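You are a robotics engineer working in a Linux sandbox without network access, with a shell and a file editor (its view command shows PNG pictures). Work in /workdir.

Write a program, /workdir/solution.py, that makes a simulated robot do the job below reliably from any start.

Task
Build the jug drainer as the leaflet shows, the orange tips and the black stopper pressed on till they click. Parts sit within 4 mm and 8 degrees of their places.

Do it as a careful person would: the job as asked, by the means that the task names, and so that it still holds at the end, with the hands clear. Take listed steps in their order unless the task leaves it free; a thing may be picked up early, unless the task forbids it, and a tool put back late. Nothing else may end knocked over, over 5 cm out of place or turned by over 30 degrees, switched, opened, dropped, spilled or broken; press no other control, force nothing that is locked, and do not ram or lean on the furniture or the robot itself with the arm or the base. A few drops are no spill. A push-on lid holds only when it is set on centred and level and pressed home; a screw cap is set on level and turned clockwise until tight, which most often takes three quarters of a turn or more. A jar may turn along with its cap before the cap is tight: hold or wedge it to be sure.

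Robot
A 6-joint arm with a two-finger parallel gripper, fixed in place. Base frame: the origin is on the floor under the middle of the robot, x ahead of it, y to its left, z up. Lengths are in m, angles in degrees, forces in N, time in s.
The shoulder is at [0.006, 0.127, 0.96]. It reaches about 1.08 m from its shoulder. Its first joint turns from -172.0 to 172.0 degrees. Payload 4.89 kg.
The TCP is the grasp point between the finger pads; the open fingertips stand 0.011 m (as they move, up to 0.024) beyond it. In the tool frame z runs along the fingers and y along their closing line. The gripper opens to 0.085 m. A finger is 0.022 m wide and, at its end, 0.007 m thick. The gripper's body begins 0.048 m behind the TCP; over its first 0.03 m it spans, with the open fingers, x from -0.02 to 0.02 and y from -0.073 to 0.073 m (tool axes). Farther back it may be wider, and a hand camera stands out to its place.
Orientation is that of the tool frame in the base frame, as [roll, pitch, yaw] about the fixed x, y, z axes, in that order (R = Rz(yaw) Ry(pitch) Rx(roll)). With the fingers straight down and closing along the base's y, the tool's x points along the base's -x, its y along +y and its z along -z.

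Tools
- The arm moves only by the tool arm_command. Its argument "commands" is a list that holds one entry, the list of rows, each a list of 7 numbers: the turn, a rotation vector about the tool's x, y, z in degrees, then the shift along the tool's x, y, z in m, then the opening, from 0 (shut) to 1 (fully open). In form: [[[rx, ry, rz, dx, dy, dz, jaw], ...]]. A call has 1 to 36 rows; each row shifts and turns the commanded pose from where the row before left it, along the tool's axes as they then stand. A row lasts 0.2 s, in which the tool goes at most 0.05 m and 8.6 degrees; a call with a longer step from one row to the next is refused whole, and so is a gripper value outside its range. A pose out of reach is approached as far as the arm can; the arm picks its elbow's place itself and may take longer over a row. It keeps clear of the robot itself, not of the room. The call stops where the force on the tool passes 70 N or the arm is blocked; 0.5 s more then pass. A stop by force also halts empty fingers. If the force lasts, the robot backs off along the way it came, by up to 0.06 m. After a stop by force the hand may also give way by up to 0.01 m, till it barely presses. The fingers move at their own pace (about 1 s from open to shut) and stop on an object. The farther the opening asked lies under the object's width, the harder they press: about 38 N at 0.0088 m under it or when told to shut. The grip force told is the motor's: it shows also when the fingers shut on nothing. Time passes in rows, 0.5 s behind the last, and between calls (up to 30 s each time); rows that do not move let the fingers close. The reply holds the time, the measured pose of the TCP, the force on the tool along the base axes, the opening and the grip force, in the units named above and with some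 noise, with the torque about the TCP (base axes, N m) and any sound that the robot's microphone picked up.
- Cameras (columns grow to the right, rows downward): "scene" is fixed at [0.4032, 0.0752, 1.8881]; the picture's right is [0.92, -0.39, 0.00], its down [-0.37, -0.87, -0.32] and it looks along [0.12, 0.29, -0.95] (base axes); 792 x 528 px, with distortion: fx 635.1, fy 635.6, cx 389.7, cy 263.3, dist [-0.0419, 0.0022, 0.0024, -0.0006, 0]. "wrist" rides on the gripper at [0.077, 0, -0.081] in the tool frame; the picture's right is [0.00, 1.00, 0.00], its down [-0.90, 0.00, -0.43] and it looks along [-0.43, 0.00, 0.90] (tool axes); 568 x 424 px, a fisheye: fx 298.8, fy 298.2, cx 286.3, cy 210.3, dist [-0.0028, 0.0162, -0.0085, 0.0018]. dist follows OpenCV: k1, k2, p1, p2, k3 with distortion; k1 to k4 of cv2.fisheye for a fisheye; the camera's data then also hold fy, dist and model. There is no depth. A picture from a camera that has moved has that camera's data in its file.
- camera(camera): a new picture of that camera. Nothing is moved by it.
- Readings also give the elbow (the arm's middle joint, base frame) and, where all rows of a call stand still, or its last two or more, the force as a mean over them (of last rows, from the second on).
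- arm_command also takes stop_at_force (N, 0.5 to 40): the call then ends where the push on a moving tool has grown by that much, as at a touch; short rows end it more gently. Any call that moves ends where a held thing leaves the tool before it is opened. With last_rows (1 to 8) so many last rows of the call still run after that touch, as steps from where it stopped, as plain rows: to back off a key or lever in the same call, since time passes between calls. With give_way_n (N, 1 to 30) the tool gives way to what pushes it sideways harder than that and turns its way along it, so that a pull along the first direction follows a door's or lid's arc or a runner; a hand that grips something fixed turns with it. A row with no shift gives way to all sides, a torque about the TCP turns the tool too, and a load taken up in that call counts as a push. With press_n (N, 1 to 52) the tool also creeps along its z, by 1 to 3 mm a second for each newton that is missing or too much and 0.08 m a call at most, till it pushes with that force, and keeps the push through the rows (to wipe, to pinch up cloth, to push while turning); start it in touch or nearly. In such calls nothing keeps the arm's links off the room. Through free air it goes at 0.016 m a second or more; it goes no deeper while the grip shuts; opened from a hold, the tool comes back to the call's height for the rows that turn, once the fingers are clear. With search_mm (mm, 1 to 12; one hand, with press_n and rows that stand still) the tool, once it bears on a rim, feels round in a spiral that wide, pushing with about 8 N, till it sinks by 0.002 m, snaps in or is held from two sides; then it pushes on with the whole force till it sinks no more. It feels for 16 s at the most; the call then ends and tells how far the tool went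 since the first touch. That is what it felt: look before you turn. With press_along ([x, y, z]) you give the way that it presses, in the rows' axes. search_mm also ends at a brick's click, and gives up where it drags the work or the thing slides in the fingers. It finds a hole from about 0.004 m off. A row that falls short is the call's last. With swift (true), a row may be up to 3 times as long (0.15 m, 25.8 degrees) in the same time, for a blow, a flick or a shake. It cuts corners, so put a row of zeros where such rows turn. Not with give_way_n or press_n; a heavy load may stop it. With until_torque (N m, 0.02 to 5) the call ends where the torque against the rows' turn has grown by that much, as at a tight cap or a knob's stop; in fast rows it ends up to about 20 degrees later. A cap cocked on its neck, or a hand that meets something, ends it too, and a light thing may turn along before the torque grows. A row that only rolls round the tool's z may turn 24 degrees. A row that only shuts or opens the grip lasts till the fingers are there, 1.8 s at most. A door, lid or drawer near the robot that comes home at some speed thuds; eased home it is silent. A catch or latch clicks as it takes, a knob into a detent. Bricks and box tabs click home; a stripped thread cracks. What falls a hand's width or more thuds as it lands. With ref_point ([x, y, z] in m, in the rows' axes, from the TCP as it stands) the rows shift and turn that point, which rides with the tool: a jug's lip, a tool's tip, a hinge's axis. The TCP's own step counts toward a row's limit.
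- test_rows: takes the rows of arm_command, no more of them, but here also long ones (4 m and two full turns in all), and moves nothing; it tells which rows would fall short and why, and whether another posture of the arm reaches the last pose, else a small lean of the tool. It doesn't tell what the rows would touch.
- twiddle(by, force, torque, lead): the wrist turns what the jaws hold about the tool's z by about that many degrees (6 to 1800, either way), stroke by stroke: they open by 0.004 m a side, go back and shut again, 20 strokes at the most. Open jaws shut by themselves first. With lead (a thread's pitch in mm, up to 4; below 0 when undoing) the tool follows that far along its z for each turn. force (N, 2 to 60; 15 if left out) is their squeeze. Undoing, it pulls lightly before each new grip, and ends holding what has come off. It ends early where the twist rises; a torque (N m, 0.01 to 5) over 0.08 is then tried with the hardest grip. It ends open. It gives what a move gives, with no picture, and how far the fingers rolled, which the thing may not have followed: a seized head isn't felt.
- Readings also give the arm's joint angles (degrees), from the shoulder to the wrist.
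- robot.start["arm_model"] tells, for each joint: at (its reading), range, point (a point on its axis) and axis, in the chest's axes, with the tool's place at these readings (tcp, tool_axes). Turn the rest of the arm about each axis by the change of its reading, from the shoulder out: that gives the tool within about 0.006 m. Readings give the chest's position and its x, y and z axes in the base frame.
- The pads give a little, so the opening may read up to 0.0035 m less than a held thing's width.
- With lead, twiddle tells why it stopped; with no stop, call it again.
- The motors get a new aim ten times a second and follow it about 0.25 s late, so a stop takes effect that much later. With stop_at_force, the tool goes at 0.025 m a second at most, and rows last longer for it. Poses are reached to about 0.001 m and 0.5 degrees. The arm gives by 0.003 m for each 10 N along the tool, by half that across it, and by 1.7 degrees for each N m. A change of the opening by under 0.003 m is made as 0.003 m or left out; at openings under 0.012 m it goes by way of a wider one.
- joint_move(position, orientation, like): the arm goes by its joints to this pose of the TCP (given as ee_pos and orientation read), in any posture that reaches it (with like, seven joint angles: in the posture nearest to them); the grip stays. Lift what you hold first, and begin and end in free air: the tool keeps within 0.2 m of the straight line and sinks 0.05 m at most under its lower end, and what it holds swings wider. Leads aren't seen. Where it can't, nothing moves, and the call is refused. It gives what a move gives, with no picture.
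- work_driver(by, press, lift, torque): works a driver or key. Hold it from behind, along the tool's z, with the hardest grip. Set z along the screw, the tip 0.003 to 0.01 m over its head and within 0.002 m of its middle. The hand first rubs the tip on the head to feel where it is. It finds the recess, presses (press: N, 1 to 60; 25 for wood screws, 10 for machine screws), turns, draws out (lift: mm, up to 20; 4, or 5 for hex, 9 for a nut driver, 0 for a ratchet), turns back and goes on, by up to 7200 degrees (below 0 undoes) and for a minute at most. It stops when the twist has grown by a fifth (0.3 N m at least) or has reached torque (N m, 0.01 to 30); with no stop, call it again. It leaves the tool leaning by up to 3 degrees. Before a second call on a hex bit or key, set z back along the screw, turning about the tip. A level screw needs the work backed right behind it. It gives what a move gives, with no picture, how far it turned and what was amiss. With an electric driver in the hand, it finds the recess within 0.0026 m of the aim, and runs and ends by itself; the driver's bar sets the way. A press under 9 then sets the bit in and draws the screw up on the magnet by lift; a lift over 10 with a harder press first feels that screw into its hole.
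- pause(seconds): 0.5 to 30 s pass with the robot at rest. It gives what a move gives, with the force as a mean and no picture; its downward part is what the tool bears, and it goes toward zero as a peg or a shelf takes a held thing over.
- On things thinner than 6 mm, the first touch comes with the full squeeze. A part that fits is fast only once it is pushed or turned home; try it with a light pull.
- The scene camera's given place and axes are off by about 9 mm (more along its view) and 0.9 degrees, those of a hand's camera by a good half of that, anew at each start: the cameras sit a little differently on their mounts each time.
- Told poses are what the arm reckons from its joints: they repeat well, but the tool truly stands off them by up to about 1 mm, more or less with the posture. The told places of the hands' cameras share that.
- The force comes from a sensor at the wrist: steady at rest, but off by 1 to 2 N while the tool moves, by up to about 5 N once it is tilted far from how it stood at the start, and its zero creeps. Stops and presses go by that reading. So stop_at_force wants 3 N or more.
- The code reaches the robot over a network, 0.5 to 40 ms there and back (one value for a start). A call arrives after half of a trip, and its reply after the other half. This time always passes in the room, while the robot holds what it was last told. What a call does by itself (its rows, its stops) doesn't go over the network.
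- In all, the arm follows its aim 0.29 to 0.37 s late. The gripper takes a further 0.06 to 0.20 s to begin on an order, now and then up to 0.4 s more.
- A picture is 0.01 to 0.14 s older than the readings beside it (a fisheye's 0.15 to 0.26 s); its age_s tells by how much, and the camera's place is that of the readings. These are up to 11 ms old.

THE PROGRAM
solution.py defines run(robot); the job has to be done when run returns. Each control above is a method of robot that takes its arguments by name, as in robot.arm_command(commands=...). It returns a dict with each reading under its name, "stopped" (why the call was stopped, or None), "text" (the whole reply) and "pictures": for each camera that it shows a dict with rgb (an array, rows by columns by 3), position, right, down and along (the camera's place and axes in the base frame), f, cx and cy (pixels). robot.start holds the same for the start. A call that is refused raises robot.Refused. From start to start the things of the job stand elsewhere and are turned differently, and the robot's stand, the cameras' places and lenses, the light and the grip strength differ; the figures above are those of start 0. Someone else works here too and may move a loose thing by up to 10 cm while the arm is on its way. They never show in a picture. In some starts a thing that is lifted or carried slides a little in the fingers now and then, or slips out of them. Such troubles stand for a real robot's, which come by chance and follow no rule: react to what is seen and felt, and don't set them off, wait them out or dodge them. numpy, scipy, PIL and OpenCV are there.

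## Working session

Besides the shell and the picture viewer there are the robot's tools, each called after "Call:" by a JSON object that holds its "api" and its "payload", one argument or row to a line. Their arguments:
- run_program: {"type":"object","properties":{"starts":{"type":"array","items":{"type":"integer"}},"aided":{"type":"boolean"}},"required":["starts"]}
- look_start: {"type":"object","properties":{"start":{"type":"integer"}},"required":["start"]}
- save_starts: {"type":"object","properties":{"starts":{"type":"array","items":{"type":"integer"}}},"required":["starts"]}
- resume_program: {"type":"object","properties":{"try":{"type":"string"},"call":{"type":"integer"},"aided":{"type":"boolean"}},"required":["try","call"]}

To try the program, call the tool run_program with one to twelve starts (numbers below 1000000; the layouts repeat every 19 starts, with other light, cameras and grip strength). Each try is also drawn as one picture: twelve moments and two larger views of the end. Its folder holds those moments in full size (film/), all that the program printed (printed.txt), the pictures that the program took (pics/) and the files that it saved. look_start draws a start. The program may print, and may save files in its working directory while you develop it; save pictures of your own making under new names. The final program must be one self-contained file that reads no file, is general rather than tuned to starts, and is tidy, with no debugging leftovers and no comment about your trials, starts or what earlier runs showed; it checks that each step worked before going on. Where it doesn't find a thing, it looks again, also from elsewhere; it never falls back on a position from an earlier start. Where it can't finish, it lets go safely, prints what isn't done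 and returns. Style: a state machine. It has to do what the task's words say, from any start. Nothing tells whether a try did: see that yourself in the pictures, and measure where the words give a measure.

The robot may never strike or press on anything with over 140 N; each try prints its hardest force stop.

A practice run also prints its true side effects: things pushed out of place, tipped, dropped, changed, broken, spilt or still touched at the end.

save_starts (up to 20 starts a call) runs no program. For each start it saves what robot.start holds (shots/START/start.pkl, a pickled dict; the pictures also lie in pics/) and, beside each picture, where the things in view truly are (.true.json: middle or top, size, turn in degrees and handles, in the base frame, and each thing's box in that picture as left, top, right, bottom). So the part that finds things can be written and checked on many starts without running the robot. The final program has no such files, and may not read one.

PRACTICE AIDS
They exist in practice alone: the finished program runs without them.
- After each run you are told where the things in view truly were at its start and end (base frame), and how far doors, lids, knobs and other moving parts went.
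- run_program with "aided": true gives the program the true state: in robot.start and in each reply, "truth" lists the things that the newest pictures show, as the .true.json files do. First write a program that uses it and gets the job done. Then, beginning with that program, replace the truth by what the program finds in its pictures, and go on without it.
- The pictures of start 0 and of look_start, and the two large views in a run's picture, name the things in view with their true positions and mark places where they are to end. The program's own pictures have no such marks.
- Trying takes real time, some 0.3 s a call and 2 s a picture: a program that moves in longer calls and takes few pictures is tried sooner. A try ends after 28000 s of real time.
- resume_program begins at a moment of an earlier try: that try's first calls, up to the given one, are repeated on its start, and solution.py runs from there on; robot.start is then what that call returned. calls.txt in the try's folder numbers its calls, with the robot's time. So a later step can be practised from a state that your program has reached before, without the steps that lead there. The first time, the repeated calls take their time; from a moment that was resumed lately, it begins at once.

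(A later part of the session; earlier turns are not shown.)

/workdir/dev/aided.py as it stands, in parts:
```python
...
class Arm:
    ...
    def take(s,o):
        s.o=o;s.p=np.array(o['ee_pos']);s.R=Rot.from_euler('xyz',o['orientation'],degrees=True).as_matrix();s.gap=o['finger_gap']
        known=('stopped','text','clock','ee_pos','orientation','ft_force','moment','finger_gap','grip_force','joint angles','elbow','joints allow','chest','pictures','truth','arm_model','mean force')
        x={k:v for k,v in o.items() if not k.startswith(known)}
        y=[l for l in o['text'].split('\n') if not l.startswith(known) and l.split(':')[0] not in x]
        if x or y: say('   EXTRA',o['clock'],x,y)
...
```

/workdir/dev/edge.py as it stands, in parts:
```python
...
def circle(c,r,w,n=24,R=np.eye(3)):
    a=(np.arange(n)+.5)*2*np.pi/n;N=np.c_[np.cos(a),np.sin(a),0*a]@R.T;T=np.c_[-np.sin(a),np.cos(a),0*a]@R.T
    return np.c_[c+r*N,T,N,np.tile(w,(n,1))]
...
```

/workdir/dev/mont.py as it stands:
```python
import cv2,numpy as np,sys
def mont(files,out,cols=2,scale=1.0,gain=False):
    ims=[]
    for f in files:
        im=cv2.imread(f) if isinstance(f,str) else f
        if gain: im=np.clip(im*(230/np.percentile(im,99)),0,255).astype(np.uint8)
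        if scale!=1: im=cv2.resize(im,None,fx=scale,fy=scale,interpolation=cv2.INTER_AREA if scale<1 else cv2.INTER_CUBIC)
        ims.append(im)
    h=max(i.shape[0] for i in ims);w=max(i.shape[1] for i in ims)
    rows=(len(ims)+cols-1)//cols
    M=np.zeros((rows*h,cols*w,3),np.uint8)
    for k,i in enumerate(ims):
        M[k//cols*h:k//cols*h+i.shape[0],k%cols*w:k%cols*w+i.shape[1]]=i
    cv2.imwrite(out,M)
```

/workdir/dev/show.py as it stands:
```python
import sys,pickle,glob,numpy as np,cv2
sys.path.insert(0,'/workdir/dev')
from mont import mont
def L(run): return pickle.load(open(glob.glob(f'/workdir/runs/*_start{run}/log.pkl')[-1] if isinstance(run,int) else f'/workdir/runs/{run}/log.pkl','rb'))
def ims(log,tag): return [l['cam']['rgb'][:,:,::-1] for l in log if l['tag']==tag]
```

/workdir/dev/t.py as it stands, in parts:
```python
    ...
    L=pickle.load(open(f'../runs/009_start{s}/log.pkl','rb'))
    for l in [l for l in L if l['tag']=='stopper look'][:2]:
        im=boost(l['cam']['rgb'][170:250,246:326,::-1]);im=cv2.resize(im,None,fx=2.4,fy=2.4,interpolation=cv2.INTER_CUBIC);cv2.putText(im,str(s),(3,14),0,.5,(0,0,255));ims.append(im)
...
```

View /workdir/view/a.png

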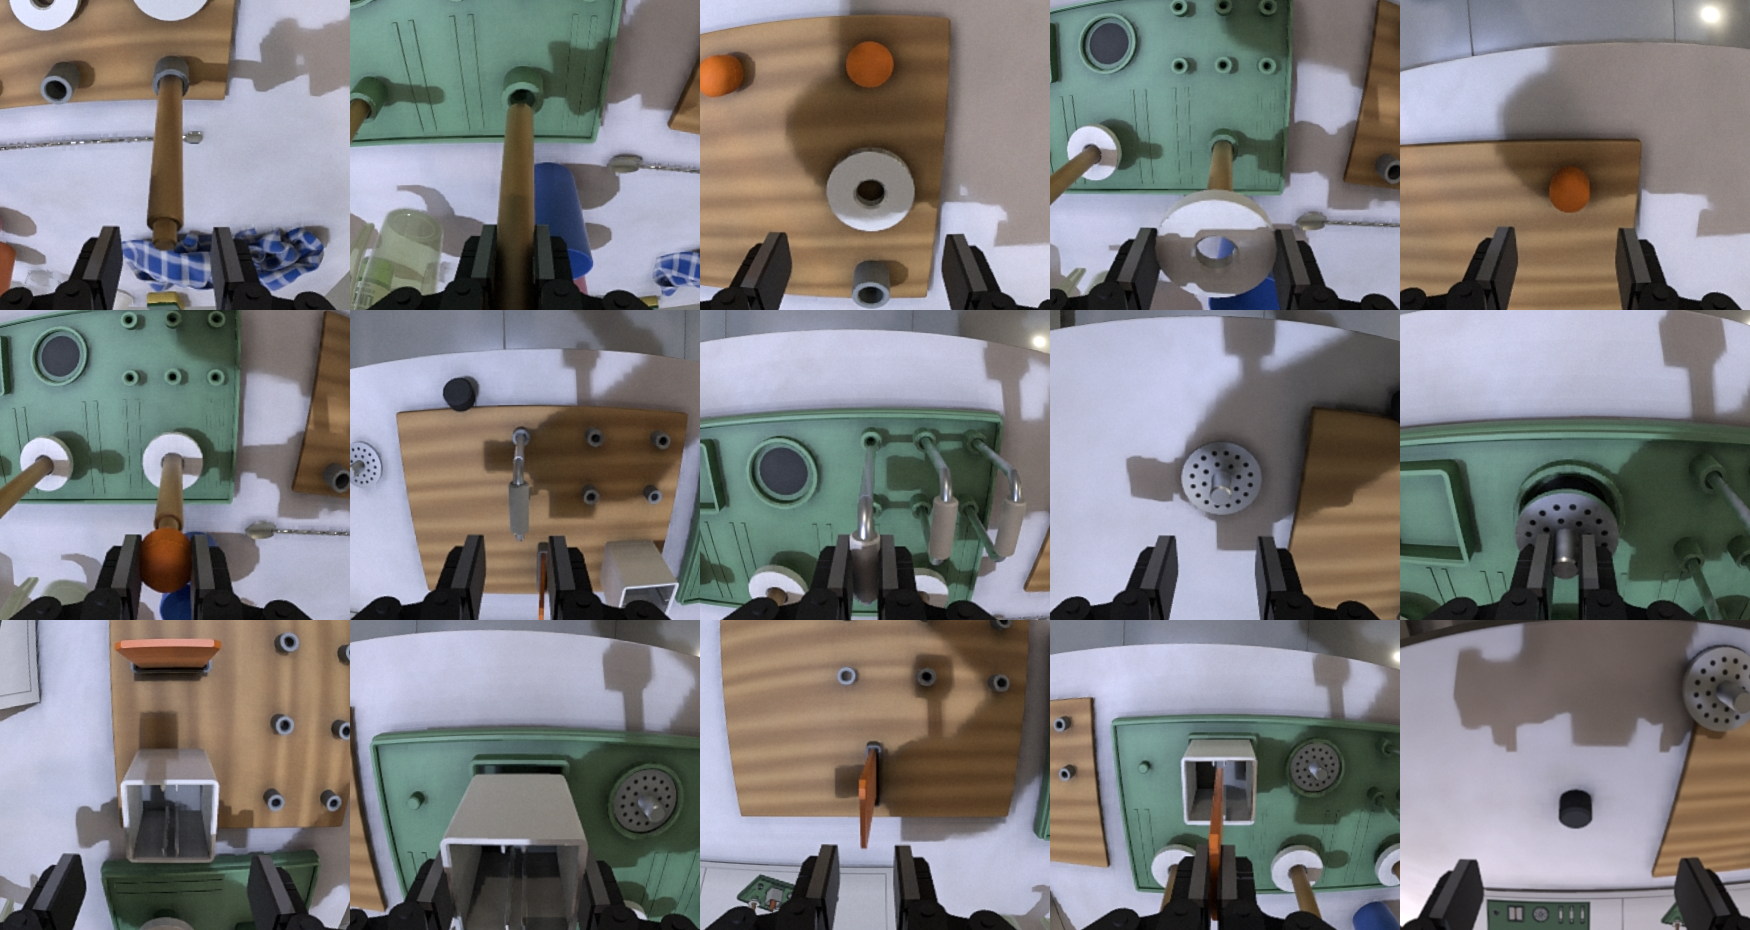

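```bash
cd /workdir; python -c "
import sys;sys.path.insert(0,'dev')
from show import *
l=L('009_start4')
for t in l[-10]['truth']: print({k:v for k,v in t.items() if k not in ('box',)})
c=l[5]['cam'];print({k:v for k,v in c.items() if k!='rgb'})
for r in ['009_start4','009_start10','009_start14','009_start7']:
    l=L(r);print(r,[tuple(np.percentile(x['cam']['rgb'][:300].reshape(-1,3),95,axis=0).astype(int).tolist()) for x in l[::6]])
s=pickle.load(open('shots/3/start.pkl','rb'));print(s.keys());print(s['arm_model']);print({k:v for k,v in s['pictures']['scene'].items() if k!='rgb'})
" | cut -c1-900; ls runs/009_start4 runs/009_start4/film
```

```text
{'name': 'jug drainer base', 'centre': [0.532, 0.378, 0.732], 'size': [0.36, 0.2, 0.044], 'yaw': -43.0, 'tilt': 0, 'foot_top_z': [0.71, 0.754]}
{'name': 'jug post', 'centre': [0.476, 0.49, 0.805], 'size': [0.016, 0.016, 0.15], 'yaw': -133.0, 'tilt': 0, 'foot_top_z': [0.73, 0.88]}
{'name': 'splash collar', 'centre': [0.476, 0.491, 0.759], 'size': [0.052, 0.052, 0.01], 'yaw': -133.0, 'tilt': 0, 'foot_top_z': [0.754, 0.764]}
{'name': 'lid hoop', 'centre': [0.436, 0.392, 0.775], 'size': [0.012, 0.06, 0.091], 'yaw': 137.0, 'tilt': 0, 'foot_top_z': [0.73, 0.821]}
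{'name': 'jug post', 'centre': [0.563, 0.41, 0.805], 'size': [0.016, 0.016, 0.15], 'yaw': -133.0, 'tilt': 0, 'foot_top_z': [0.73, 0.88]}
{'name': 'splash collar', 'centre': [0.562, 0.41, 0.759], 'size': [0.052, 0.052, 0.01], 'yaw': -132.0, 'tilt': 0, 'foot_top_z': [0.754, 0.764]}
{'name': 'lid hoop', 'centre': [0.408, 0.418, 0.775], 'size': [0.012, 0.06, 0.091], 'yaw': 137.0, 'tilt': 0, 'foot_top_z': [0.73, 0.821]}
{'name': 'jug post', 'centre': [0.65, 0.33, 0.805], 'size': [0.016, 0.016, 0.15], 'yaw': -133.0, 'tilt': 0, 'foot_top_z': [0.73, 0.88]}
{'name': 'splash collar', 'centre': [0.649, 0.33, 0.759], 'size': [0.052, 0.052, 0.01], 'yaw': -132.0, 'tilt': 0, 'foot_top_z': [0.754, 0.764]}
{'name': 'lid hoop', 'centre': [0.381, 0.442, 0.775], 'size': [0.012, 0.06, 0.091], 'yaw': 137.0, 'tilt': 0, 'foot_top_z': [0.73, 0.821]}
{'name': 'drain disc', 'centre': [0.85, -0.037, 0.723], 'size': [0.048, 0.048, 0.026], 'yaw': -120.0, 'tilt': 0, 'foot_top_z': [0.71, 0.736]}
{'name': 'spoon holder', 'centre': [0.74, 0.229, 0.754], 'size': [0.052, 0.052, 0.07], 'yaw': 44.0, 'tilt': 0, 'foot_top_z': [0.719, 0.789]}
{'name': 'holder divider', 'centre': [0.803, 0.164, 0.764], 'size': [0.004, 0.045, 0.09], 'yaw': 134.0, 'tilt': 3, 'foot_top_z': [0.719, 0.809]}
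{'name': 'post tip', 'centre': [0.476, 0.49, 0.881], 'size': [0.024, 0.024, 0.022], 'yaw': -133.0, 'tilt': 0, 'foot_top_z': [0.87, 0.892]}
{'name': 'post tip', 'centre': [0.563, 0.41, 0.881], 'size': [0.024, 0.024, 0.022], 'yaw': -133.0, 'tilt': 0, 'foot_top_z': [0.87, 0.892]}
{'name': 'post tip', 'centre': [0.65, 0.33, 0.881], 'size': [0.024, 0.024, 0.022], 'yaw': -133.0, 'tilt': 0, 'foot_top_z': [0.87, 0.892]}
{'position': array([0.2179, 0.4798, 1.0909]), 'right': array([-0.7346,  0.6784, -0.0043]), 'down': array([0.6121, 0.6655, 0.4272]), 'along': array([ 0.2928,  0.3113, -0.9041]), 'f': 298.8, 'cx': 286.3, 'cy': 210.3, 'fy': 298.2, 'dist': array([-0.0028,  0.0162, -0.0085,  0.0018]), 'model': 'fisheye', 'age_s': 0.23}
009_start4 [(175, 178, 201), (161, 163, 181), (156, 159, 179), (164, 167, 188), (158, 161, 181), (175, 177, 199), (166, 169, 192), (170, 173, 196), (194, 197, 222), (171, 173, 196)]
009_start10 [(132, 134, 149), (139, 138, 150), (134, 135, 150), (141, 143, 159), (146, 146, 162), (135, 136, 152), (133, 135, 152), (140, 142, 159), (146, 148, 165), (143, 144, 161)]
009_start14 [(156, 155, 170), (152, 149, 162), (157, 153, 167), (177, 174, 190), (160, 158, 173), (182, 180, 198), (186, 183, 200), (215, 209, 227), (205, 199, 215), (139, 136, 152)]
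009_start7 [(159, 157, 170), (157, 152, 164), (159, 156, 169), (159, 157, 172), (164, 161, 175), (157, 153, 168), (168, 166, 182), (170, 167, 183), (199, 196, 212), (162, 160, 176)]
dict_keys(['stopped', 'text', 'clock', 'ee_pos', 'orientation', 'ft_force', 'moment', 'finger_gap', 'grip_force', 'joint angles', 'elbow', 'chest position', 'chest axes', 'pictures', 'arm_model'])
{'at': [62.22, 1.16, 0.0, 104.39, 105.56, 90.01, 62.22], 'range': [[-170.0, 170.0], [-95.0, 112.0], [0.0, 0.0], [2.0, 164.0], [-66.0, 273.0], [-170.0, 170.0], [-175.0, 175.0]], 'point': [[0.06, 0.0, 0.0], [-0.0621, 0.0643, 0.0], [-0.0621, 0.0643, 0.0], [0.0578, 0.0109, 0.4249], [0.2338, 0.345, 0.3198], [0.1215, 0.4042, 0.3198], [0.1681, 0.4927, 0.2198]], 'axis': [[0.0, 0.0, 1.0], [-0.8847, 0.4661, 0.0], [0.0, 0.0, 0.0], [-0.8847, 0.4661, 0.0], [0.8847, -0.4661, 0.0], [-0.4661, -0.8847, -0.0002], [0.0003, 0.0001, -1.0]], 'slides': [False, False, False, False, False, False, False], 'tcp': [0.1681, 0.4927, 0.0778], 'tool_axes': [[-1.0, 0.0, -0.0003], [0.0, 1.0, 0.0001], [0.0003, 0.0001, -1.0]]}
{'position': array([-0.0316,  0.2163,  1.8765]), 'right': array([ 0.4337, -0.9011,  0.    ]), 'down': array([-0.8085, -0.3892, -0.4415]), 'along': array([ 0.3978,  0.1915, -0.8973]), 'f': 671.7, 'cx': 389.7, 'cy': 263.3, 'fy': 672.2, 'dist': array([-0.0419,  0.0022,  0.0024, -0.0006,  0.    ]), 'model': 'radial', 'age_s': 0.04}
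runs/009_start4:
calls.txt
film
film.png
log.pkl
o.txt
pics
printed.txt
solution.py

runs/009_start4/film:
00_0s.png
01_19s.png
02_47s.png
03_70s.png
04_98s.png
05_119s.png
06_156s.png
07_185s.png
08_235s.png
09_276s.png
10_344s.png
11_401s.png
```

```bash
cd /workdir; python -c "
import sys;sys.path.insert(0,'dev')
from show import *
import glob
f=sorted(glob.glob('runs/009_start4/film/*.png'))
print(cv2.imread(f[0]).shape)
mont([f[i] for i in (1,2,4,7)],'view/a.png',2,1,True)
"
```

```text
(400, 640, 3)
```

View /workdir/view/a.png

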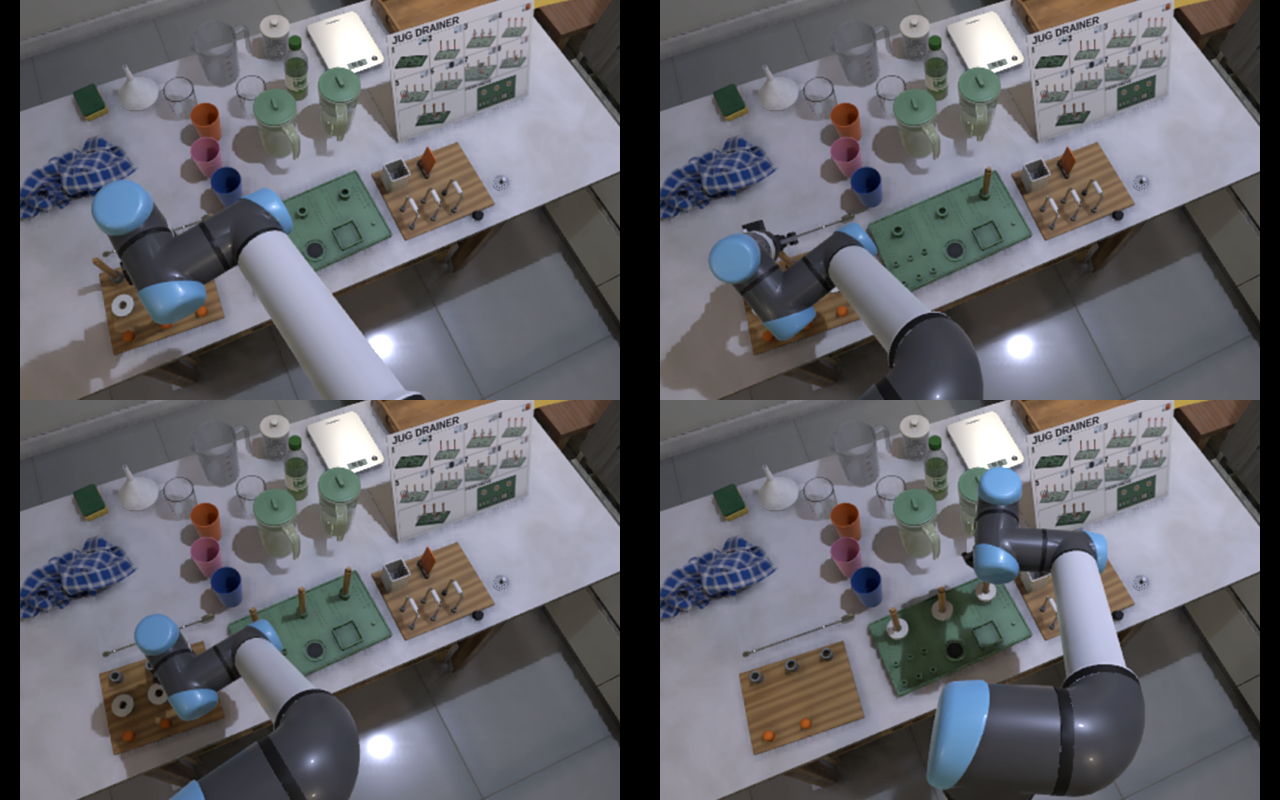

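```bash
mkdir -p /workdir/src; cd /workdir/src; cat > a_head.py <<'E'
"""Builds the jug drainer, step by step as its leaflet shows.

Lengths are in mm and angles in degrees. A pose is a 4 x 4 matrix, in the robot's base frame
unless it is said otherwise; most functions also take whole stacks of poses.
"""
from dataclasses import dataclass, field
from functools import cached_property

import cv2
import numpy as np
from scipy.spatial.transform import Rotation

X, Y, Z = np.eye(3)


# ---------------------------------------------------------------- poses

def unit(v):
    return v / (np.linalg.norm(v, axis=-1, keepdims=True) + 1e-12)


def shift(offset):
    offset = np.asarray(offset, float)
    pose = np.tile(np.eye(4), offset.shape[:-1] + (1, 1))
    pose[..., :3, 3] = offset
    return pose


def turn(axis, angle=1.0):
    """The turn about an axis through the origin; without an angle, by a rotation vector."""
    vector = np.asarray(axis, float) * np.asarray(angle, float)[..., None]
    pose = shift(np.zeros(vector.shape))
    matrices = Rotation.from_rotvec(vector.reshape(-1, 3), degrees=True).as_matrix()
    pose[..., :3, :3] = matrices.reshape(vector.shape + (3,))
    return pose


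def frame(origin, axes):
    """The pose with this origin whose axes are the columns of a nearly orthogonal matrix."""
    pose = shift(origin)
    pose[:3, :3] = Rotation.from_matrix(axes).as_matrix()
    return pose


def nudge(steps):
    """Poses from six numbers each: a shift and a rotation vector."""
    return shift(steps[..., :3]) @ turn(steps[..., 3:])


def inverse(pose):
    return np.linalg.inv(pose)


def origin(pose):
    return pose[..., :3, 3]


def apply(pose, points):
    moved = np.atleast_2d(points) @ np.swapaxes(pose[..., :3, :3], -1, -2) + origin(pose)[..., None, :]
    return moved if np.ndim(points) > 1 else moved[..., 0, :]


def distance(a, b):
    return np.linalg.norm(np.subtract(a, b), axis=-1)


def angle_between(a, b):
    return np.degrees(np.arccos(np.clip(np.sum(unit(a) * unit(b), -1), -1, 1)))


def rotation_vector(start, end):
    """The turn from one pose to another, about the axes of the first."""
    return Rotation.from_matrix(start[:3, :3].T @ end[:3, :3]).as_rotvec(degrees=True)


def bearing(v):
    return np.degrees(np.arctan2(v[..., 1], v[..., 0]))


def wrap(angle):
    return (angle + 180) % 360 - 180


def grid(*axes):
    """All combinations of the given values, one in each row."""
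    return np.stack(np.meshgrid(*axes, indexing="ij"), -1).reshape(-1, len(axes)).astype(float)


def ramp(value, zero, one):
    return np.clip((value - zero) / (one - zero), 0, 1)


E
cat > b_parts.py <<'E'
# ---------------------------------------------------------------- the kit

WOOD, ORANGE, WHITE, BLACK, GREEN, STEEL, HOLED = range(7)


def ring(radius, z, x=0.0, y=0.0, count=24):
    angles = np.arange(count) * 2 * np.pi / count
    return np.c_[x + radius * np.cos(angles), y + radius * np.sin(angles), np.full(count, z)]


def lathe(*profile):
    """The corners of a round body, from (radius, height) pairs."""
    return np.vstack([ring(radius, z) for radius, z in profile])


def rod(start, end, radius):
    axis = unit(np.subtract(end, start))
    rim = ring(radius, 0, count=12) @ np.array([X, np.cross(axis, X), axis])
    return np.vstack([rim + start, rim + end])


def slab(half_x, half_y, heights, bevel=0.0, x=0.0, y=0.0):
    """The corners of a box with bevelled upright edges; with one height, of a flat polygon."""
    corners = [grid([-a, a], [-b, b], heights) for a, b in ((half_x - bevel, half_y), (half_x, half_y - bevel))]
    return np.vstack(corners) + (x, y, 0)


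@dataclass
class Piece:
    """A convex piece of a part, or a flat mark on it that shows from one side only."""
    corners: np.ndarray
    material: int
    facing: np.ndarray = None
    hollow: bool = False


@dataclass
class Hold:
    """A way to grip a part: the pads close along an axis on a line of contact."""
    axis: np.ndarray
    width: float
    line: tuple
    aims: tuple
    slant: float = 0
    cost: float = 0


@dataclass(eq=False)
class Kind:
    """A kind of part. Its origin is the middle of its foot, and its z points up when it is built in."""
    name: str
    pieces: list
    seats: list = ()
    holds: list = ()
    rests: list = ()
    spins: int = 24
    reversible: bool = False
    entry: float = 0
    let_go: float = 0
    clicks: bool = False
    jig: tuple = None

    @cached_property
    def corners(self):
        return np.vstack([piece.corners for piece in self.pieces])

    @cached_property
    def middle(self):
        return (self.corners.min(0) + self.corners.max(0)) / 2

    @cached_property
    def radius(self):
        return distance(self.corners, self.middle).max()

    @property
    def round(self):
        return self.spins > 2

    def outline(self, eye, count):
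        """Points along the edges that show from the eye, their outward normals and their pieces."""
        ahead = unit(self.middle - eye)
        across = unit(np.cross(ahead, X if abs(ahead[0]) < 0.8 else Y))
        plane = np.c_[across, np.cross(ahead, across)]
        loops = []
        for number, piece in enumerate(self.pieces):
            rays = piece.corners - eye
            if piece.facing is None or unit(rays.mean(0)) @ piece.facing < -0.3:
                flat = rays @ plane / np.maximum(rays @ ahead, 1)[:, None]
                hull = cv2.convexHull(1000 * flat.astype(np.float32), returnPoints=False).ravel()
                starts, ends = rays[hull], rays[np.roll(hull, -1)]
                normals = unit(np.cross(ends, starts))
                loops.append((number, starts, ends, normals, distance(flat[hull], flat[np.roll(hull, -1)])))
        spacing = sum(loop[-1].sum() for loop in loops) / count
        found = []
        for number, starts, ends, normals, lengths in loops:
            piece = self.pieces[number]
            along = np.interp(np.arange(spacing / 2, lengths.sum(), spacing),
                              np.r_[0, lengths.cumsum()], np.arange(len(lengths) + 1))
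            edge = np.minimum(along.astype(int), len(lengths) - 1)
            rays = starts[edge] + (along - edge)[:, None] * (ends - starts)[edge]
            shown = np.ones(len(rays), bool)
            for other, _, _, walls, _ in loops:
                if other != number and piece.facing is None and self.pieces[other].facing is None:
                    shown &= (rays @ walls.T).max(1) > 0.5
            outward = normals[edge] * (-1 if piece.hollow else 1)
            found.append(np.c_[rays + eye, outward, np.full(len(rays), number)][shown])
        found = np.vstack(found)
        return found[:, :3], found[:, 3:6], found[:, 6].astype(int)

    @cached_property
    def templates(self):
        """Outlines with equally many points, from every 15 degrees of latitude and longitude."""
        table = []
        for down, around in np.radians(grid(np.arange(7.5, 180, 15), np.arange(-172.5, 180, 15))):
            eye = 300 * np.array([np.sin(down) * np.cos(around), np.sin(down) * np.sin(around), np.cos(down)])
            points, normals, pieces = self.outline(self.middle + eye * max(1, self.radius / 100), 200)
            materials = [self.pieces[number].material for number in pieces]
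            table.append(np.c_[points, normals, materials][np.linspace(0, len(points), 40, False).astype(int)])
        return np.array(table, np.float32)


def upright_line(low, high):
    return (0, 0, low), (0, 0, high)


def socket_marks(x, y, z, inner, outer):
    return [Piece(ring(outer, z, x, y), GREEN, Z), Piece(ring(inner, z, x, y), GREEN, Z, hollow=True)]


FLOOR = 20
POST_SOCKETS = [(118, 45), (0, 45), (-118, 45)]
HOOP_SOCKETS = [(-155, -54), (-118, -54), (-81, -54)]
WELL, FRAME, PEG = (-12, -54), (76, -54), (148, -54)

TRAY = Kind("base", [Piece(slab(180, 100, [0, 24], 3), GREEN)], rests=[(0, 0)], spins=2)
BASE = Kind("base", [
    *[mark for x, y in POST_SOCKETS for mark in socket_marks(x, y, 44, 8.1, 13.8)],
    *[mark for x, y in HOOP_SOCKETS for leg in (-26, 26) for mark in socket_marks(x, y + leg, 35.6, 3.2, 7.3)],
    *socket_marks(*WELL, 27.7, 24.5, 28.7),
    Piece(slab(30.7, 30.7, [34.2], 2, *FRAME), GREEN, Z),
    Piece(slab(26.4, 26.4, [34.2], 1, *FRAME), GREEN, Z, hollow=True),
    Piece(ring(4.1, 30, *PEG), GREEN, Z)], spins=1)

POST = Kind(
    "post", [Piece(lathe((8, 0), (8, 140)), WOOD), Piece(lathe((5, 140), (5, 150)), WOOD)],
    seats=[(x, y, FLOOR) for x, y in POST_SOCKETS], entry=24, jig=(14, 14, 25),
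    holds=[Hold(Y, 16, upright_line(0, 140), (0.8, 0.65), slant=25)], rests=[(0, 0), (90, 0)])
COLLAR = Kind(
    "collar", [Piece(lathe((26, 0), (26, 10)), WHITE),
               Piece(ring(9.5, 10), WHITE, Z, hollow=True), Piece(ring(9.5, 0), WHITE, -Z, hollow=True)],
    seats=[(x, y, 44) for x, y in POST_SOCKETS], entry=126, let_go=68, reversible=True,
    holds=[Hold(Y, 52, upright_line(0, 10), (0.5,))], rests=[(0, 0), (90, 0)])
TIP = Kind(
    "orange tip", [Piece(lathe((12, 0), (12, 10), (11.1, 14.6), (8.5, 18.5), (4.6, 21.1), (0.5, 22)), ORANGE)],
    seats=[(x, y, FLOOR + 140) for x, y in POST_SOCKETS], entry=10, clicks=True,
    holds=[Hold(Y, 24, upright_line(0, 12), (0.6,))], rests=[(0, 0), (100, 0), (180, 0)])
HOOP = Kind(
    "hoop", [Piece(rod((0, -16, 85), (0, 16, 85), 6), WHITE),
             *[Piece(rod((0, side * y0, z0), (0, side * y1, z1), 3), STEEL) for side in (-1, 1)
               for y0, z0, y1, z1 in ((26, 0, 26, 76), (26, 76, 23.4, 82.4), (23.4, 82.4, 16, 85))]],
    seats=[(x, y, FLOOR) for x, y in HOOP_SOCKETS], entry=15.6, spins=2, jig=(7, 33, 15),
    holds=[Hold(Y, 58, upright_line(0, 76), (0.95, 0.85)),
           Hold(X, 12, ((0, -16, 85), (0, 16, 85)), (0.5,), cost=1)], rests=[(0, 0), (88, 0)])
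STOPPER = Kind(
    "stopper", [Piece(lathe((12, 0), (12, 17), (10, 19)), BLACK)],
    seats=[(*PEG, FLOOR)], entry=10, clicks=True,
    holds=[Hold(Y, 24, upright_line(0, 17), (0.6,))], rests=[(0, 0), (90, 0), (180, 0)])
DISC = Kind(
    "drain disc", [Piece(lathe((24, 0), (24, 4)), HOLED), Piece(lathe((5.5, 4), (5.5, 26)), STEEL),
                   Piece(ring(5.5, 26), STEEL, Z)],
    seats=[(*WELL, FLOOR)], entry=8,
    holds=[Hold(Y, 11, upright_line(5, 26), (0.6,)), Hold(Y, 48, upright_line(0, 4), (0.5,), cost=1)],
    rests=[(0, 0), (132, 0)])
HOLDER = Kind(
    "spoon holder", [Piece(slab(26, 26, [0, 70], 2), WHITE), Piece(slab(26, 26, [70], 2), WHITE, Z),
                     Piece(slab(23, 23, [70], 1), WHITE, Z, hollow=True)],
    seats=[(*FRAME, FLOOR)], entry=14.2, spins=2,
    holds=[Hold(axis, 52, upright_line(0, 70), (0.8, 0.65)) for axis in (X, Y)], rests=[(0, 0), (90, 0), (180, 0)])
DIVIDER = Kind(
    "divider", [Piece(slab(2, 22.5, [0, 90]), ORANGE)],
    seats=[(*FRAME, FLOOR + 4)], entry=66, spins=2, reversible=True, jig=(8, 28, 12),
    holds=[Hold(X, 4, upright_line(0, 90), (0.9,)), Hold(Y, 45, upright_line(0, 90), (0.9, 0.8), cost=1)],
    rests=[(0, 0), (90, 0)])

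LEAFLET_ORDER = [POST, COLLAR, TIP, HOOP, STOPPER, DISC, HOLDER, DIVIDER]


E
cat > c_vision.py <<'E'
# ---------------------------------------------------------------- pictures

def fingertip(gap):
    """How far the fingertips stand beyond the TCP at this opening."""
    return 24.3 - 57.15 + np.sqrt(57.15 ** 2 - (gap / 2 - 5.8) ** 2)


class Picture:
    """A picture redrawn as a pinhole camera would see it, with the hand's own fingers masked out."""
    FISHEYE = np.array([[300.0, 0, 420], [0, 300, 265], [0, 0, 1]])

    def __init__(self, shot, mount, white=None, tool=None, gap=None):
        lens = np.array([[shot["f"], 0, shot["cx"]], [0, shot["fy"], shot["cy"]], [0, 0, 1]])
        raw = np.asarray(shot["rgb"], np.float32)
        dist = np.array(shot["dist"], float)
        if shot["model"] == "fisheye":
            self.lens = self.FISHEYE
            maps = cv2.fisheye.initUndistortRectifyMap(lens, dist, np.eye(3), self.lens, (840, 480), cv2.CV_32FC1)
        else:
            self.lens = lens
            maps = cv2.initUndistortRectifyMap(lens, dist, None, lens, raw.shape[1::-1], cv2.CV_32FC1)
        self.told = frame(1000 * np.array(shot["position"]), np.c_[shot["right"], shot["down"], shot["along"]])
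        self.camera = self.told @ mount
        self.valid = cv2.remap(np.ones(raw.shape[:2], np.uint8), *maps, cv2.INTER_NEAREST)
        self.valid = cv2.erode(self.valid, np.ones((9, 9)), borderValue=0)
        if tool is not None:
            self.mask_hand(tool, gap)
        rgb = cv2.remap(cv2.GaussianBlur(raw, (0, 0), 0.6), *maps, cv2.INTER_LINEAR)
        pixels = rgb[self.valid > 0][::7]
        self.white = np.percentile(pixels, 93, axis=0) if white is None else white
        brightest = np.percentile((pixels / self.white).max(1), 93)
        self.rgb = (rgb / (self.white * brightest)).astype(np.float32)

    def mask_hand(self, tool, gap):
        half, tip = gap / 2, fingertip(gap)
        pad = grid([-12.5, 12.5], [half - 1, half + 10], [tip + 1.5, tip - 45])
        link = np.vstack([grid([-16, 16], [half + 3, half + 22], [tip - 30]), grid([-21, 21], [4, 75], [-50])])
        for corners in (pad, pad * (1, -1, 1), link, link * (1, -1, 1), grid([-21, 21], [-75, 75], [-45, -60])):
            pixels = np.clip(self.project(apply(tool, corners)), -3000, 3000)
            cv2.fillConvexPoly(self.valid, cv2.convexHull(pixels.astype(np.int32)), 0)

    def pixels(self, local):
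        return local[..., :2] / np.maximum(local[..., 2:], 1) * self.lens.diagonal()[:2].astype(local.dtype) \
            + self.lens[:2, 2].astype(local.dtype)

    def project(self, points):
        return self.pixels(apply(inverse(self.camera), points))

    def index(self, pixels):
        """Where these pixels lie in the flattened picture; its border is never valid."""
        height, width = self.valid.shape
        return (np.clip(pixels[..., 1] + 0.5, 0, height - 1).astype(np.int32) * width
                + np.clip(pixels[..., 0] + 0.5, 0, width - 1).astype(np.int32))

    @cached_property
    def logs(self):
        return np.log(self.rgb + np.float32(0.08))

    @cached_property
    def materials(self):
        """For each material and pixel: how well the colour suits it, from 0 to 1."""
        red, green, blue = cv2.split(cv2.GaussianBlur(self.logs, (0, 0), 0.7))
        redness, yellowness, light = red - green, green - blue, self.rgb.max(2)
        grey = ramp(abs(redness - 0.03), 0.28, 0.18) * ramp(yellowness, 0.55, 0.35) * ramp(yellowness, -0.35, -0.2)
        dots = cv2.morphologyEx(green, cv2.MORPH_BLACKHAT, np.ones((9, 9), np.uint8))
        maps = {
            WOOD: ramp(redness, 0.1, 0.2) * ramp(redness, 0.6, 0.48) * ramp(yellowness, 0.25, 0.4),
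            ORANGE: ramp(redness, 0.4, 0.55),
            WHITE: grey * ramp(light, 0.25, 0.4),
            BLACK: grey * ramp(light, 0.5, 0.35),
            GREEN: ramp(redness, -0.1, -0.2),
            STEEL: np.ones_like(light),
            HOLED: ramp(redness, 0.4, 0.25) * ramp(cv2.dilate(dots, np.ones((9, 9), np.uint8)), 0.1, 0.4)}
        return np.array([maps[material].ravel() for material in range(len(maps))], np.float32)


# ---------------------------------------------------------------- finding and fitting

def match(kind, poses, pictures, reach):
    """For each pose, from 0 to 1: has the outline the part's colour inside and another one outside?"""
    if len(poses) > 4000:
        return np.concatenate([match(kind, chunk, pictures, reach)
                               for chunk in np.array_split(poses, len(poses) // 4000 + 1)])
    total, seen = np.zeros((2, len(poses)))
    for picture in pictures:
        local = (inverse(picture.camera) @ poses).astype(np.float32)
        axes = np.swapaxes(local[:, :3, :3], 1, 2)
        eye = -np.einsum("nij,nj->ni", axes, origin(local)) - kind.middle
        cell = np.minimum(angle_between(eye, Z) // 15, 11) * 24 + (bearing(eye) + 180) // 15 % 24
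        outline = kind.templates[cell.astype(int)]
        points = outline[..., :3] @ axes + origin(local)[:, None]
        normals = outline[..., 3:6] @ axes * np.float32(reach)
        inner, outer = (picture.index(picture.pixels(points + side * normals)) for side in (-1, 1))
        valid = picture.valid.take(inner) & picture.valid.take(outer)
        logs = picture.logs.reshape(-1, 3)
        contrast = np.abs(logs.take(inner, 0) - logs.take(outer, 0)) @ np.ones(3, np.float32)
        suits = picture.materials[outline[..., 6].astype(np.int32), inner]
        total += (valid * suits * contrast / (contrast + 0.3)).mean(1)
        seen += valid.mean(1)
    return total / np.maximum(seen, 0.6 * min(len(pictures), 2))


def climb(kind, poses, pictures, spread, reaches, pivots=None, tries=80):
    """Improves each pose by ever smaller random steps about its pivot; gives the poses and their scores."""
    random = np.random.default_rng(0)
    spread = np.array(spread, float)
    scores = np.zeros(len(poses))
    for reach in reaches:
        steps = random.normal(size=(len(poses), tries, 6)) * spread * random.uniform(0.2, 1, (len(poses), tries, 1))
        steps[:, 0] = 0
        about = (shift(apply(poses, kind.middle)) if pivots is None else pivots)[:, None]
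        trials = about @ nudge(steps) @ inverse(about) @ poses[:, None]
        scores = match(kind, trials.reshape(-1, 4, 4), pictures, reach).reshape(len(poses), tries)
        poses, scores = trials[np.arange(len(poses)), scores.argmax(1)], scores.max(1)
        spread *= 0.85
    return poses, scores


def measure_edges(kind, pose, picture, reach):
    """Looks across the outline for the true edges. Gives the outline's points and the planes through
    the camera that hold those edges, both in the camera's frame, and a weight for each."""
    local = inverse(picture.camera) @ pose
    points, normals, numbers = kind.outline(origin(inverse(local)), int(np.clip(4 * kind.radius, 100, 600)))
    points, across = apply(local, points), unit((normals @ local[:3, :3].T)[:, :2])
    pixels = picture.pixels(points)
    offsets = np.arange(-reach - 2, reach + 2.1, 0.5)
    lines = pixels[:, None] + offsets[:, None] * across[:, None]
    profile = sum(cv2.remap(picture.rgb, (lines + step * across[:, None, ::-1] * (-1, 1)).astype(np.float32),
                            None, cv2.INTER_LINEAR) for step in (-1, 0, 1))
    drop = (profile[:, :-2] - profile[:, 2:]) / (profile.mean((1, 2), keepdims=True) + 0.2)
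    material = np.array([kind.pieces[number].material for number in numbers])[:, None]
    strength = np.select([material == GREEN, material == BLACK], [drop.mean(2), -drop.mean(2)],
                         np.sqrt((drop ** 2).mean(2)))
    suits = picture.materials[material, picture.index(lines[:, :-4] - across[:, None])]
    before, peak, after = strength[:, :-2], strength[:, 1:-1], strength[:, 2:]
    merit = np.where((peak > before) & (peak >= after), peak, 0) * (0.3 + 0.7 * suits)
    merit *= np.exp(-0.5 * (offsets[2:-2] / reach) ** 2)
    best = np.arange(len(points)), merit.argmax(1)
    bend = np.minimum(before[best] - 2 * peak[best] + after[best], -1e-9)
    offset = offsets[2:-2][best[1]] + np.clip(0.25 * (before[best] - after[best]) / bend, -0.5, 0.5)
    edges = pixels + offset[:, None] * across
    planes = np.c_[across, -(across * edges).sum(1)] @ picture.lens / np.maximum(points[:, 2:], 1)
    usable = picture.valid.take(picture.index(pixels)) & picture.valid.take(picture.index(edges))
    return points, planes, usable * (merit[best] > 0.015) * np.minimum(merit[best] / 0.06, 1)


def fit(kind, pose, pictures, doubt, reaches=(4, 3, 2, 2), pivot=None, calibrate=False):
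    """Fits a pose to the edges in the pictures. doubt is how far it may be off: three shifts and three
    turns about the pivot's axes. With calibrate, the camera's mount in the pictures is fitted too."""
    pivot = shift(apply(pose, kind.middle)) if pivot is None else pivot
    stiffness = 1 / np.r_[doubt, [5, 5, 5, 1, 1, 1] if calibrate else [1e-4] * 6] ** 2
    change = np.zeros(12)
    for reach in reaches:
        slopes, misses, weights = [], [], []
        for picture in pictures:
            points, planes, weight = measure_edges(kind, pose, picture, reach)
            about = inverse(picture.camera) @ pivot
            pull, arm = planes @ about[:3, :3], apply(inverse(about), points)
            slopes.append(np.c_[pull, np.radians(np.cross(arm, pull)), -planes, -np.radians(np.cross(points, planes))])
            misses.append((points * planes).sum(1))
            weights.append(weight)
        slopes, misses, weights = np.vstack(slopes), np.concatenate(misses), np.concatenate(weights)
        step = np.zeros(12)
        for _ in range(8):
            weighted = slopes.T * weights / (1 + ((misses + slopes @ step) / max(0.4, reach / 5)) ** 2)
            step = -np.linalg.solve(weighted @ slopes + np.diag(stiffness), weighted @ misses + stiffness * change)
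        change += step
        pose = pivot @ nudge(step[:6]) @ inverse(pivot) @ pose
        if calibrate:
            for picture in pictures:
                picture.camera = picture.camera @ nudge(step[6:])
    return pose


E
cd /workdir; cat > dev/tv.py <<'E'
import sys,pickle,glob,time
sys.path.insert(0,'/workdir/dev')
from mont import mont
from show import L
for f in sorted(glob.glob('/workdir/src/[a-x]_*.py')): exec(compile(open(f).read(),f,'exec'))
np.set_printoptions(precision=2,suppress=True,linewidth=200)
NAMES={'jug post':POST,'splash collar':COLLAR,'post tip':TIP,'lid hoop':HOOP,'drain stopper':STOPPER,'drain disc':DISC,'spoon holder':HOLDER,'holder divider':DIVIDER}
RUNS=['009_start%d'%k for k in(3,4,5,7,8,10,11,12,13,14,15,19)]+['008_start%d'%k for k in(1,2,9,18)]+['007_start6']
def toolof(l): return frame(l['p']*1000,l['R'])
class Run:
    def __init__(s,name):
        s.log=L(name);s.name=name;B,yaw=s.log[0]['base'];s.base=shift(B*1000)@turn(Z,yaw);k=s.log[0]['cal']
        s.mount=shift(k[:3])@turn(-k[3:6])
        s.white=np.median([Picture(l['cam'],s.mount,None,toolof(l),l['gap']*1000).white for l in s.log[1:5]],0)
    def pic(s,l): return Picture(l['cam'],s.mount,s.white,toolof(l),l['gap']*1000)
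    def tagged(s,t): return [l for l in s.log if l['tag']==t]
def truepose(t):
    k=NAMES[t['name']];return k,shift(np.array(t['centre'])*1000)@turn(Z,t['yaw'])@shift(-k.middle)
def draw(p,items,box=60,scale=3,at=None):
    im=np.clip(p.rgb[:,:,::-1]*215,0,255).astype(np.uint8);im[p.valid==0]=im[p.valid==0]//2+np.uint8([0,0,60])
    P=[p.project(apply(T,k.outline(origin(inverse(T)@p.camera),int(max(60,2*k.radius)))[0])) for k,T in items]
    o=np.zeros(2,int)
    if box:
        m=((P[0].min(0)+P[0].max(0))/2 if at is None else p.project(at)).astype(int);o=np.clip(m,box,np.array(im.shape[1::-1])-box)-box;im=im[o[1]:o[1]+2*box,o[0]:o[0]+2*box]
    im=cv2.resize(im,None,fx=scale,fy=scale,interpolation=cv2.INTER_CUBIC)
    for px in P:
        for q in (px-o+.5)*scale-.5:
            if abs(q).max()<5000: cv2.circle(im,(int(q[0]*16),int(q[1]*16)),12,(255,0,255),-1,cv2.LINE_AA,4)
    return im
E
cat > dev/t1.py <<'E'
exec(open('/workdir/dev/tv.py').read())
r=Run('009_start14');ims=[]
ps=[r.pic(l) for l in r.tagged('cal')]
for p in ps: p.camera=p.told
t=time.time();b=fit(BASE,r.base,ps,[3,3,3,.01,.01,1],(10,7,5,4,3,2,2),calibrate=True);print(time.time()-t,origin(b)-origin(r.base),origin(inverse(ps[0].told)@ps[0].camera),rotation_vector(ps[0].told,ps[0].camera),r.log[0]['cal'])
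for tag,n,i in[('post pre','jug post',0),('collar pre','splash collar',0),('tip pre','post tip',0),('holder pre','spoon holder',0),('holder pre','holder divider',0),('disc pre','drain disc',0),('hoop pre','lid hoop',0),('disc hover','lid hoop',0)]:
    l=r.tagged(tag)[i];p=r.pic(l)
    c=[t for t in l['truth'] if t['name']==n]
    if not c: continue
    t=min(c,key=lambda t:np.linalg.norm(t['centre']-l['p']));k,T=truepose(t)
    F=fit(k,T,[p],[2,2,.5,1,1,1]);print(n,origin(F)-origin(T),match(k,F[None],[p],1.5))
    ims.append(draw(p,[(k,F)],100,2))
mont(ims,'view/a.png',4)
E
python dev/t1.py
```

```text
0.3675107955932617 [ 0.05 -0.07  0.28] [ 1.01  1.5  -6.35] [-0.14 -0.35  0.69] [ 0.63  0.97 -6.33  0.25  0.26 -0.52 -0.   -0.23 -0.94 -0.53]
jug post [ 1.88  1.95 -0.93] [0.4]
splash collar [-0.48 -0.83 -0.18] [0.78]
post tip [-0.63 -0.73  0.31] [0.76]
spoon holder [-0.21 -0.21  0.22] [0.8]
holder divider [-0.97  1.91  0.03] [0.21]
drain disc [ 0.04 -1.98 -0.03] [0.19]
lid hoop [ 0.63 -0.4  -0.07] [0.64]
lid hoop [-0.6   0.17 -0.16] [0.66]
```

View /workdir/view/a.png

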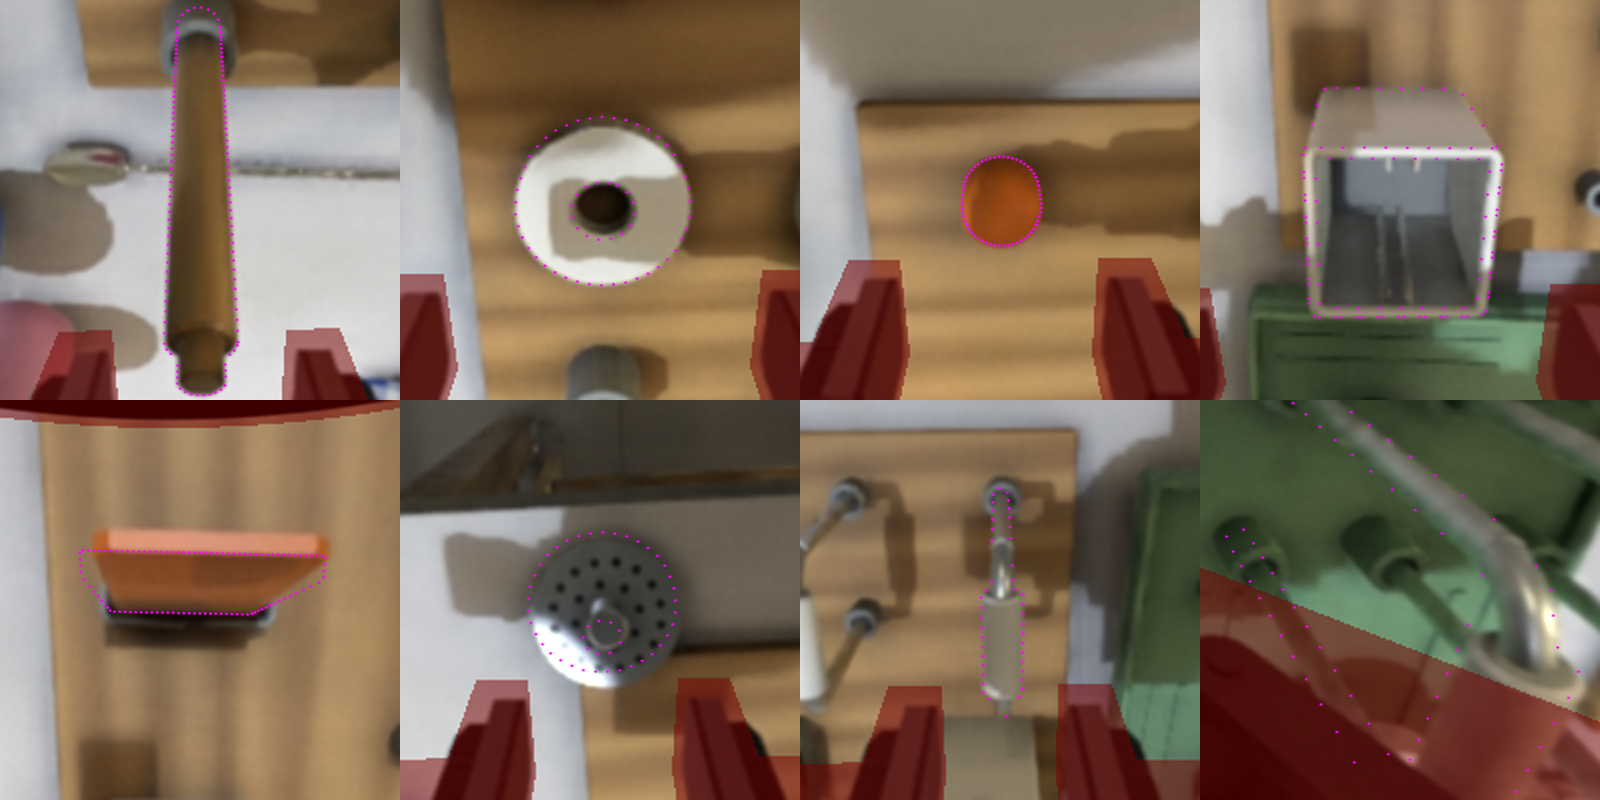

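```bash
cd /workdir; cat > dev/t2.py <<'E'
exec(open('/workdir/dev/tv.py').read())
S={}
for name in RUNS:
    r=Run(name)
    for l in r.log:
        if l['tag'] not in('left','right','stopper look','end') and not l['tag'].endswith(('pre','after')): continue
        p=r.pic(l);lg=cv2.GaussianBlur(p.logs,(0,0),.7).reshape(-1,3)
        def add(key,px):
            i=p.index(px);i=i[p.valid.take(i)>0];c=lg[i];S.setdefault(key,[]).append(np.c_[c[:,0]-c[:,1],c[:,1]-c[:,2],p.rgb.reshape(-1,3)[i].max(1)])
        if l['tag']=='left':
            add('green',p.project(apply(r.base,grid(np.arange(-170,170,10),np.arange(-90,90,10),[20]))))
            add('table',p.project(apply(r.base,grid(np.arange(-170,170,10),[-112,-118],[0]))))
        for t in l['truth']:
            if t['name'] not in NAMES or t['tilt']>3: continue
            k,T=truepose(t)
            if np.linalg.norm(origin(T)[:2]-origin(p.camera)[:2])>170: continue
            if l['tag'] not in('left','right') and np.linalg.norm(origin(T)[:2]-l['p'][:2]*1000)>60 and k is not STOPPER: continue
            if k in(POST,DIVIDER): T=climb(k,T[None],[p],[.5,.5,.1,2,2,1],[2,2,2],pivots=T[None])[0][0]
            P,N,I=k.outline(origin(inverse(T)@p.camera),80)
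            m=(I==0)&((P[:,2]>35) if k in(POST,DIVIDER) else True)
            add(k.name,p.project(apply(T,(P-2.5*N)[m])))
            if k is TIP and origin(T)[2]<730: add('board',p.project(apply(T,ring(25,0))))
for k,v in S.items():
    v=np.vstack(v);print('%-13s'%k,len(v),*[np.percentile(v[:,i],[2,10,50,90,98]) for i in range(3)])
pickle.dump(S,open('dev/colours.pkl','wb'))
im=np.full((700,900,3),255,np.uint8)
for (k,c) in dict(post=(0,120,200),board=(0,200,200),table=(160,160,160),green=(0,200,0),**{'orange tip':(0,0,255),'divider':(255,0,255),'collar':(255,0,0),'stopper':(0,0,0)}).items():
    v=np.vstack(S[k]);v=v[np.random.permutation(len(v))[:2500]]
    for a,b,_ in v: cv2.circle(im,(int(350+a*500),int(550-b*450)),1,c,-1)
for a in np.arange(-.6,1.1,.2): cv2.putText(im,'%.1f'%a,(int(340+a*500),690),0,.5,(0,0,0));cv2.putText(im,'%.1f'%a,(0,int(555-a*450)),0,.5,(0,0,0))
cv2.imwrite('view/a.png',im)
E
time python dev/t2.py
```

```text
green         19035 [-0.32 -0.28 -0.25 -0.22 -0.16] [0.08 0.15 0.19 0.25 0.37] [0.25 0.36 0.65 0.73 0.76]
table         1890 [-0.02 -0.02 -0.01  0.    0.01] [-0.03 -0.02 -0.01  0.    0.01] [0.82 0.86 0.93 0.98 1.01]
collar        11328 [-0.03 -0.02  0.02  0.09  0.18] [-0.    0.01  0.06  0.18  0.38] [0.43 0.56 0.95 1.08 1.12]
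orange tip    15024 [0.51 0.54 0.59 0.63 0.65] [0.63 0.68 0.79 0.9  0.97] [0.39 0.49 0.68 0.94 1.02]
board         3379 [0.18 0.19 0.22 0.29 0.31] [0.27 0.3  0.36 0.46 0.48] [0.42 0.47 0.67 0.77 0.8 ]
post          7750 [0.01 0.08 0.21 0.3  0.61] [0.12 0.21 0.41 0.52 0.86] [0.26 0.37 0.52 0.67 0.8 ]
hoop          3534 [-0.04 -0.01  0.04  0.07  0.08] [-0.01  0.02  0.12  0.16  0.18] [0.41 0.51 0.65 0.94 1.05]
drain disc    3608 [-0.08 -0.06 -0.02  0.02  0.05] [-0.12 -0.06 -0.    0.1   0.14] [0.37 0.41 0.8  1.39 1.67]
spoon holder  1552 [-0.15 -0.07  0.01  0.09  0.14] [0.   0.02 0.1  0.16 0.19] [0.36 0.41 0.61 0.9  1.05]
divider       2279 [-0.01  0.14  0.49  0.56  0.58] [0.02 0.14 0.44 0.63 0.72] [0.45 0.51 0.65 0.96 1.05]Traceback (most recent call last):
  File "/workdir/dev/t2.py", line 28, in <module>
    v=np.vstack(S[k]);v=v[np.random.permutation(len(v))[:2500]]
                ~^^^
KeyError: 'stopper'

real	0m28.253s
user	0m28.388s
sys	0m1.574s
```

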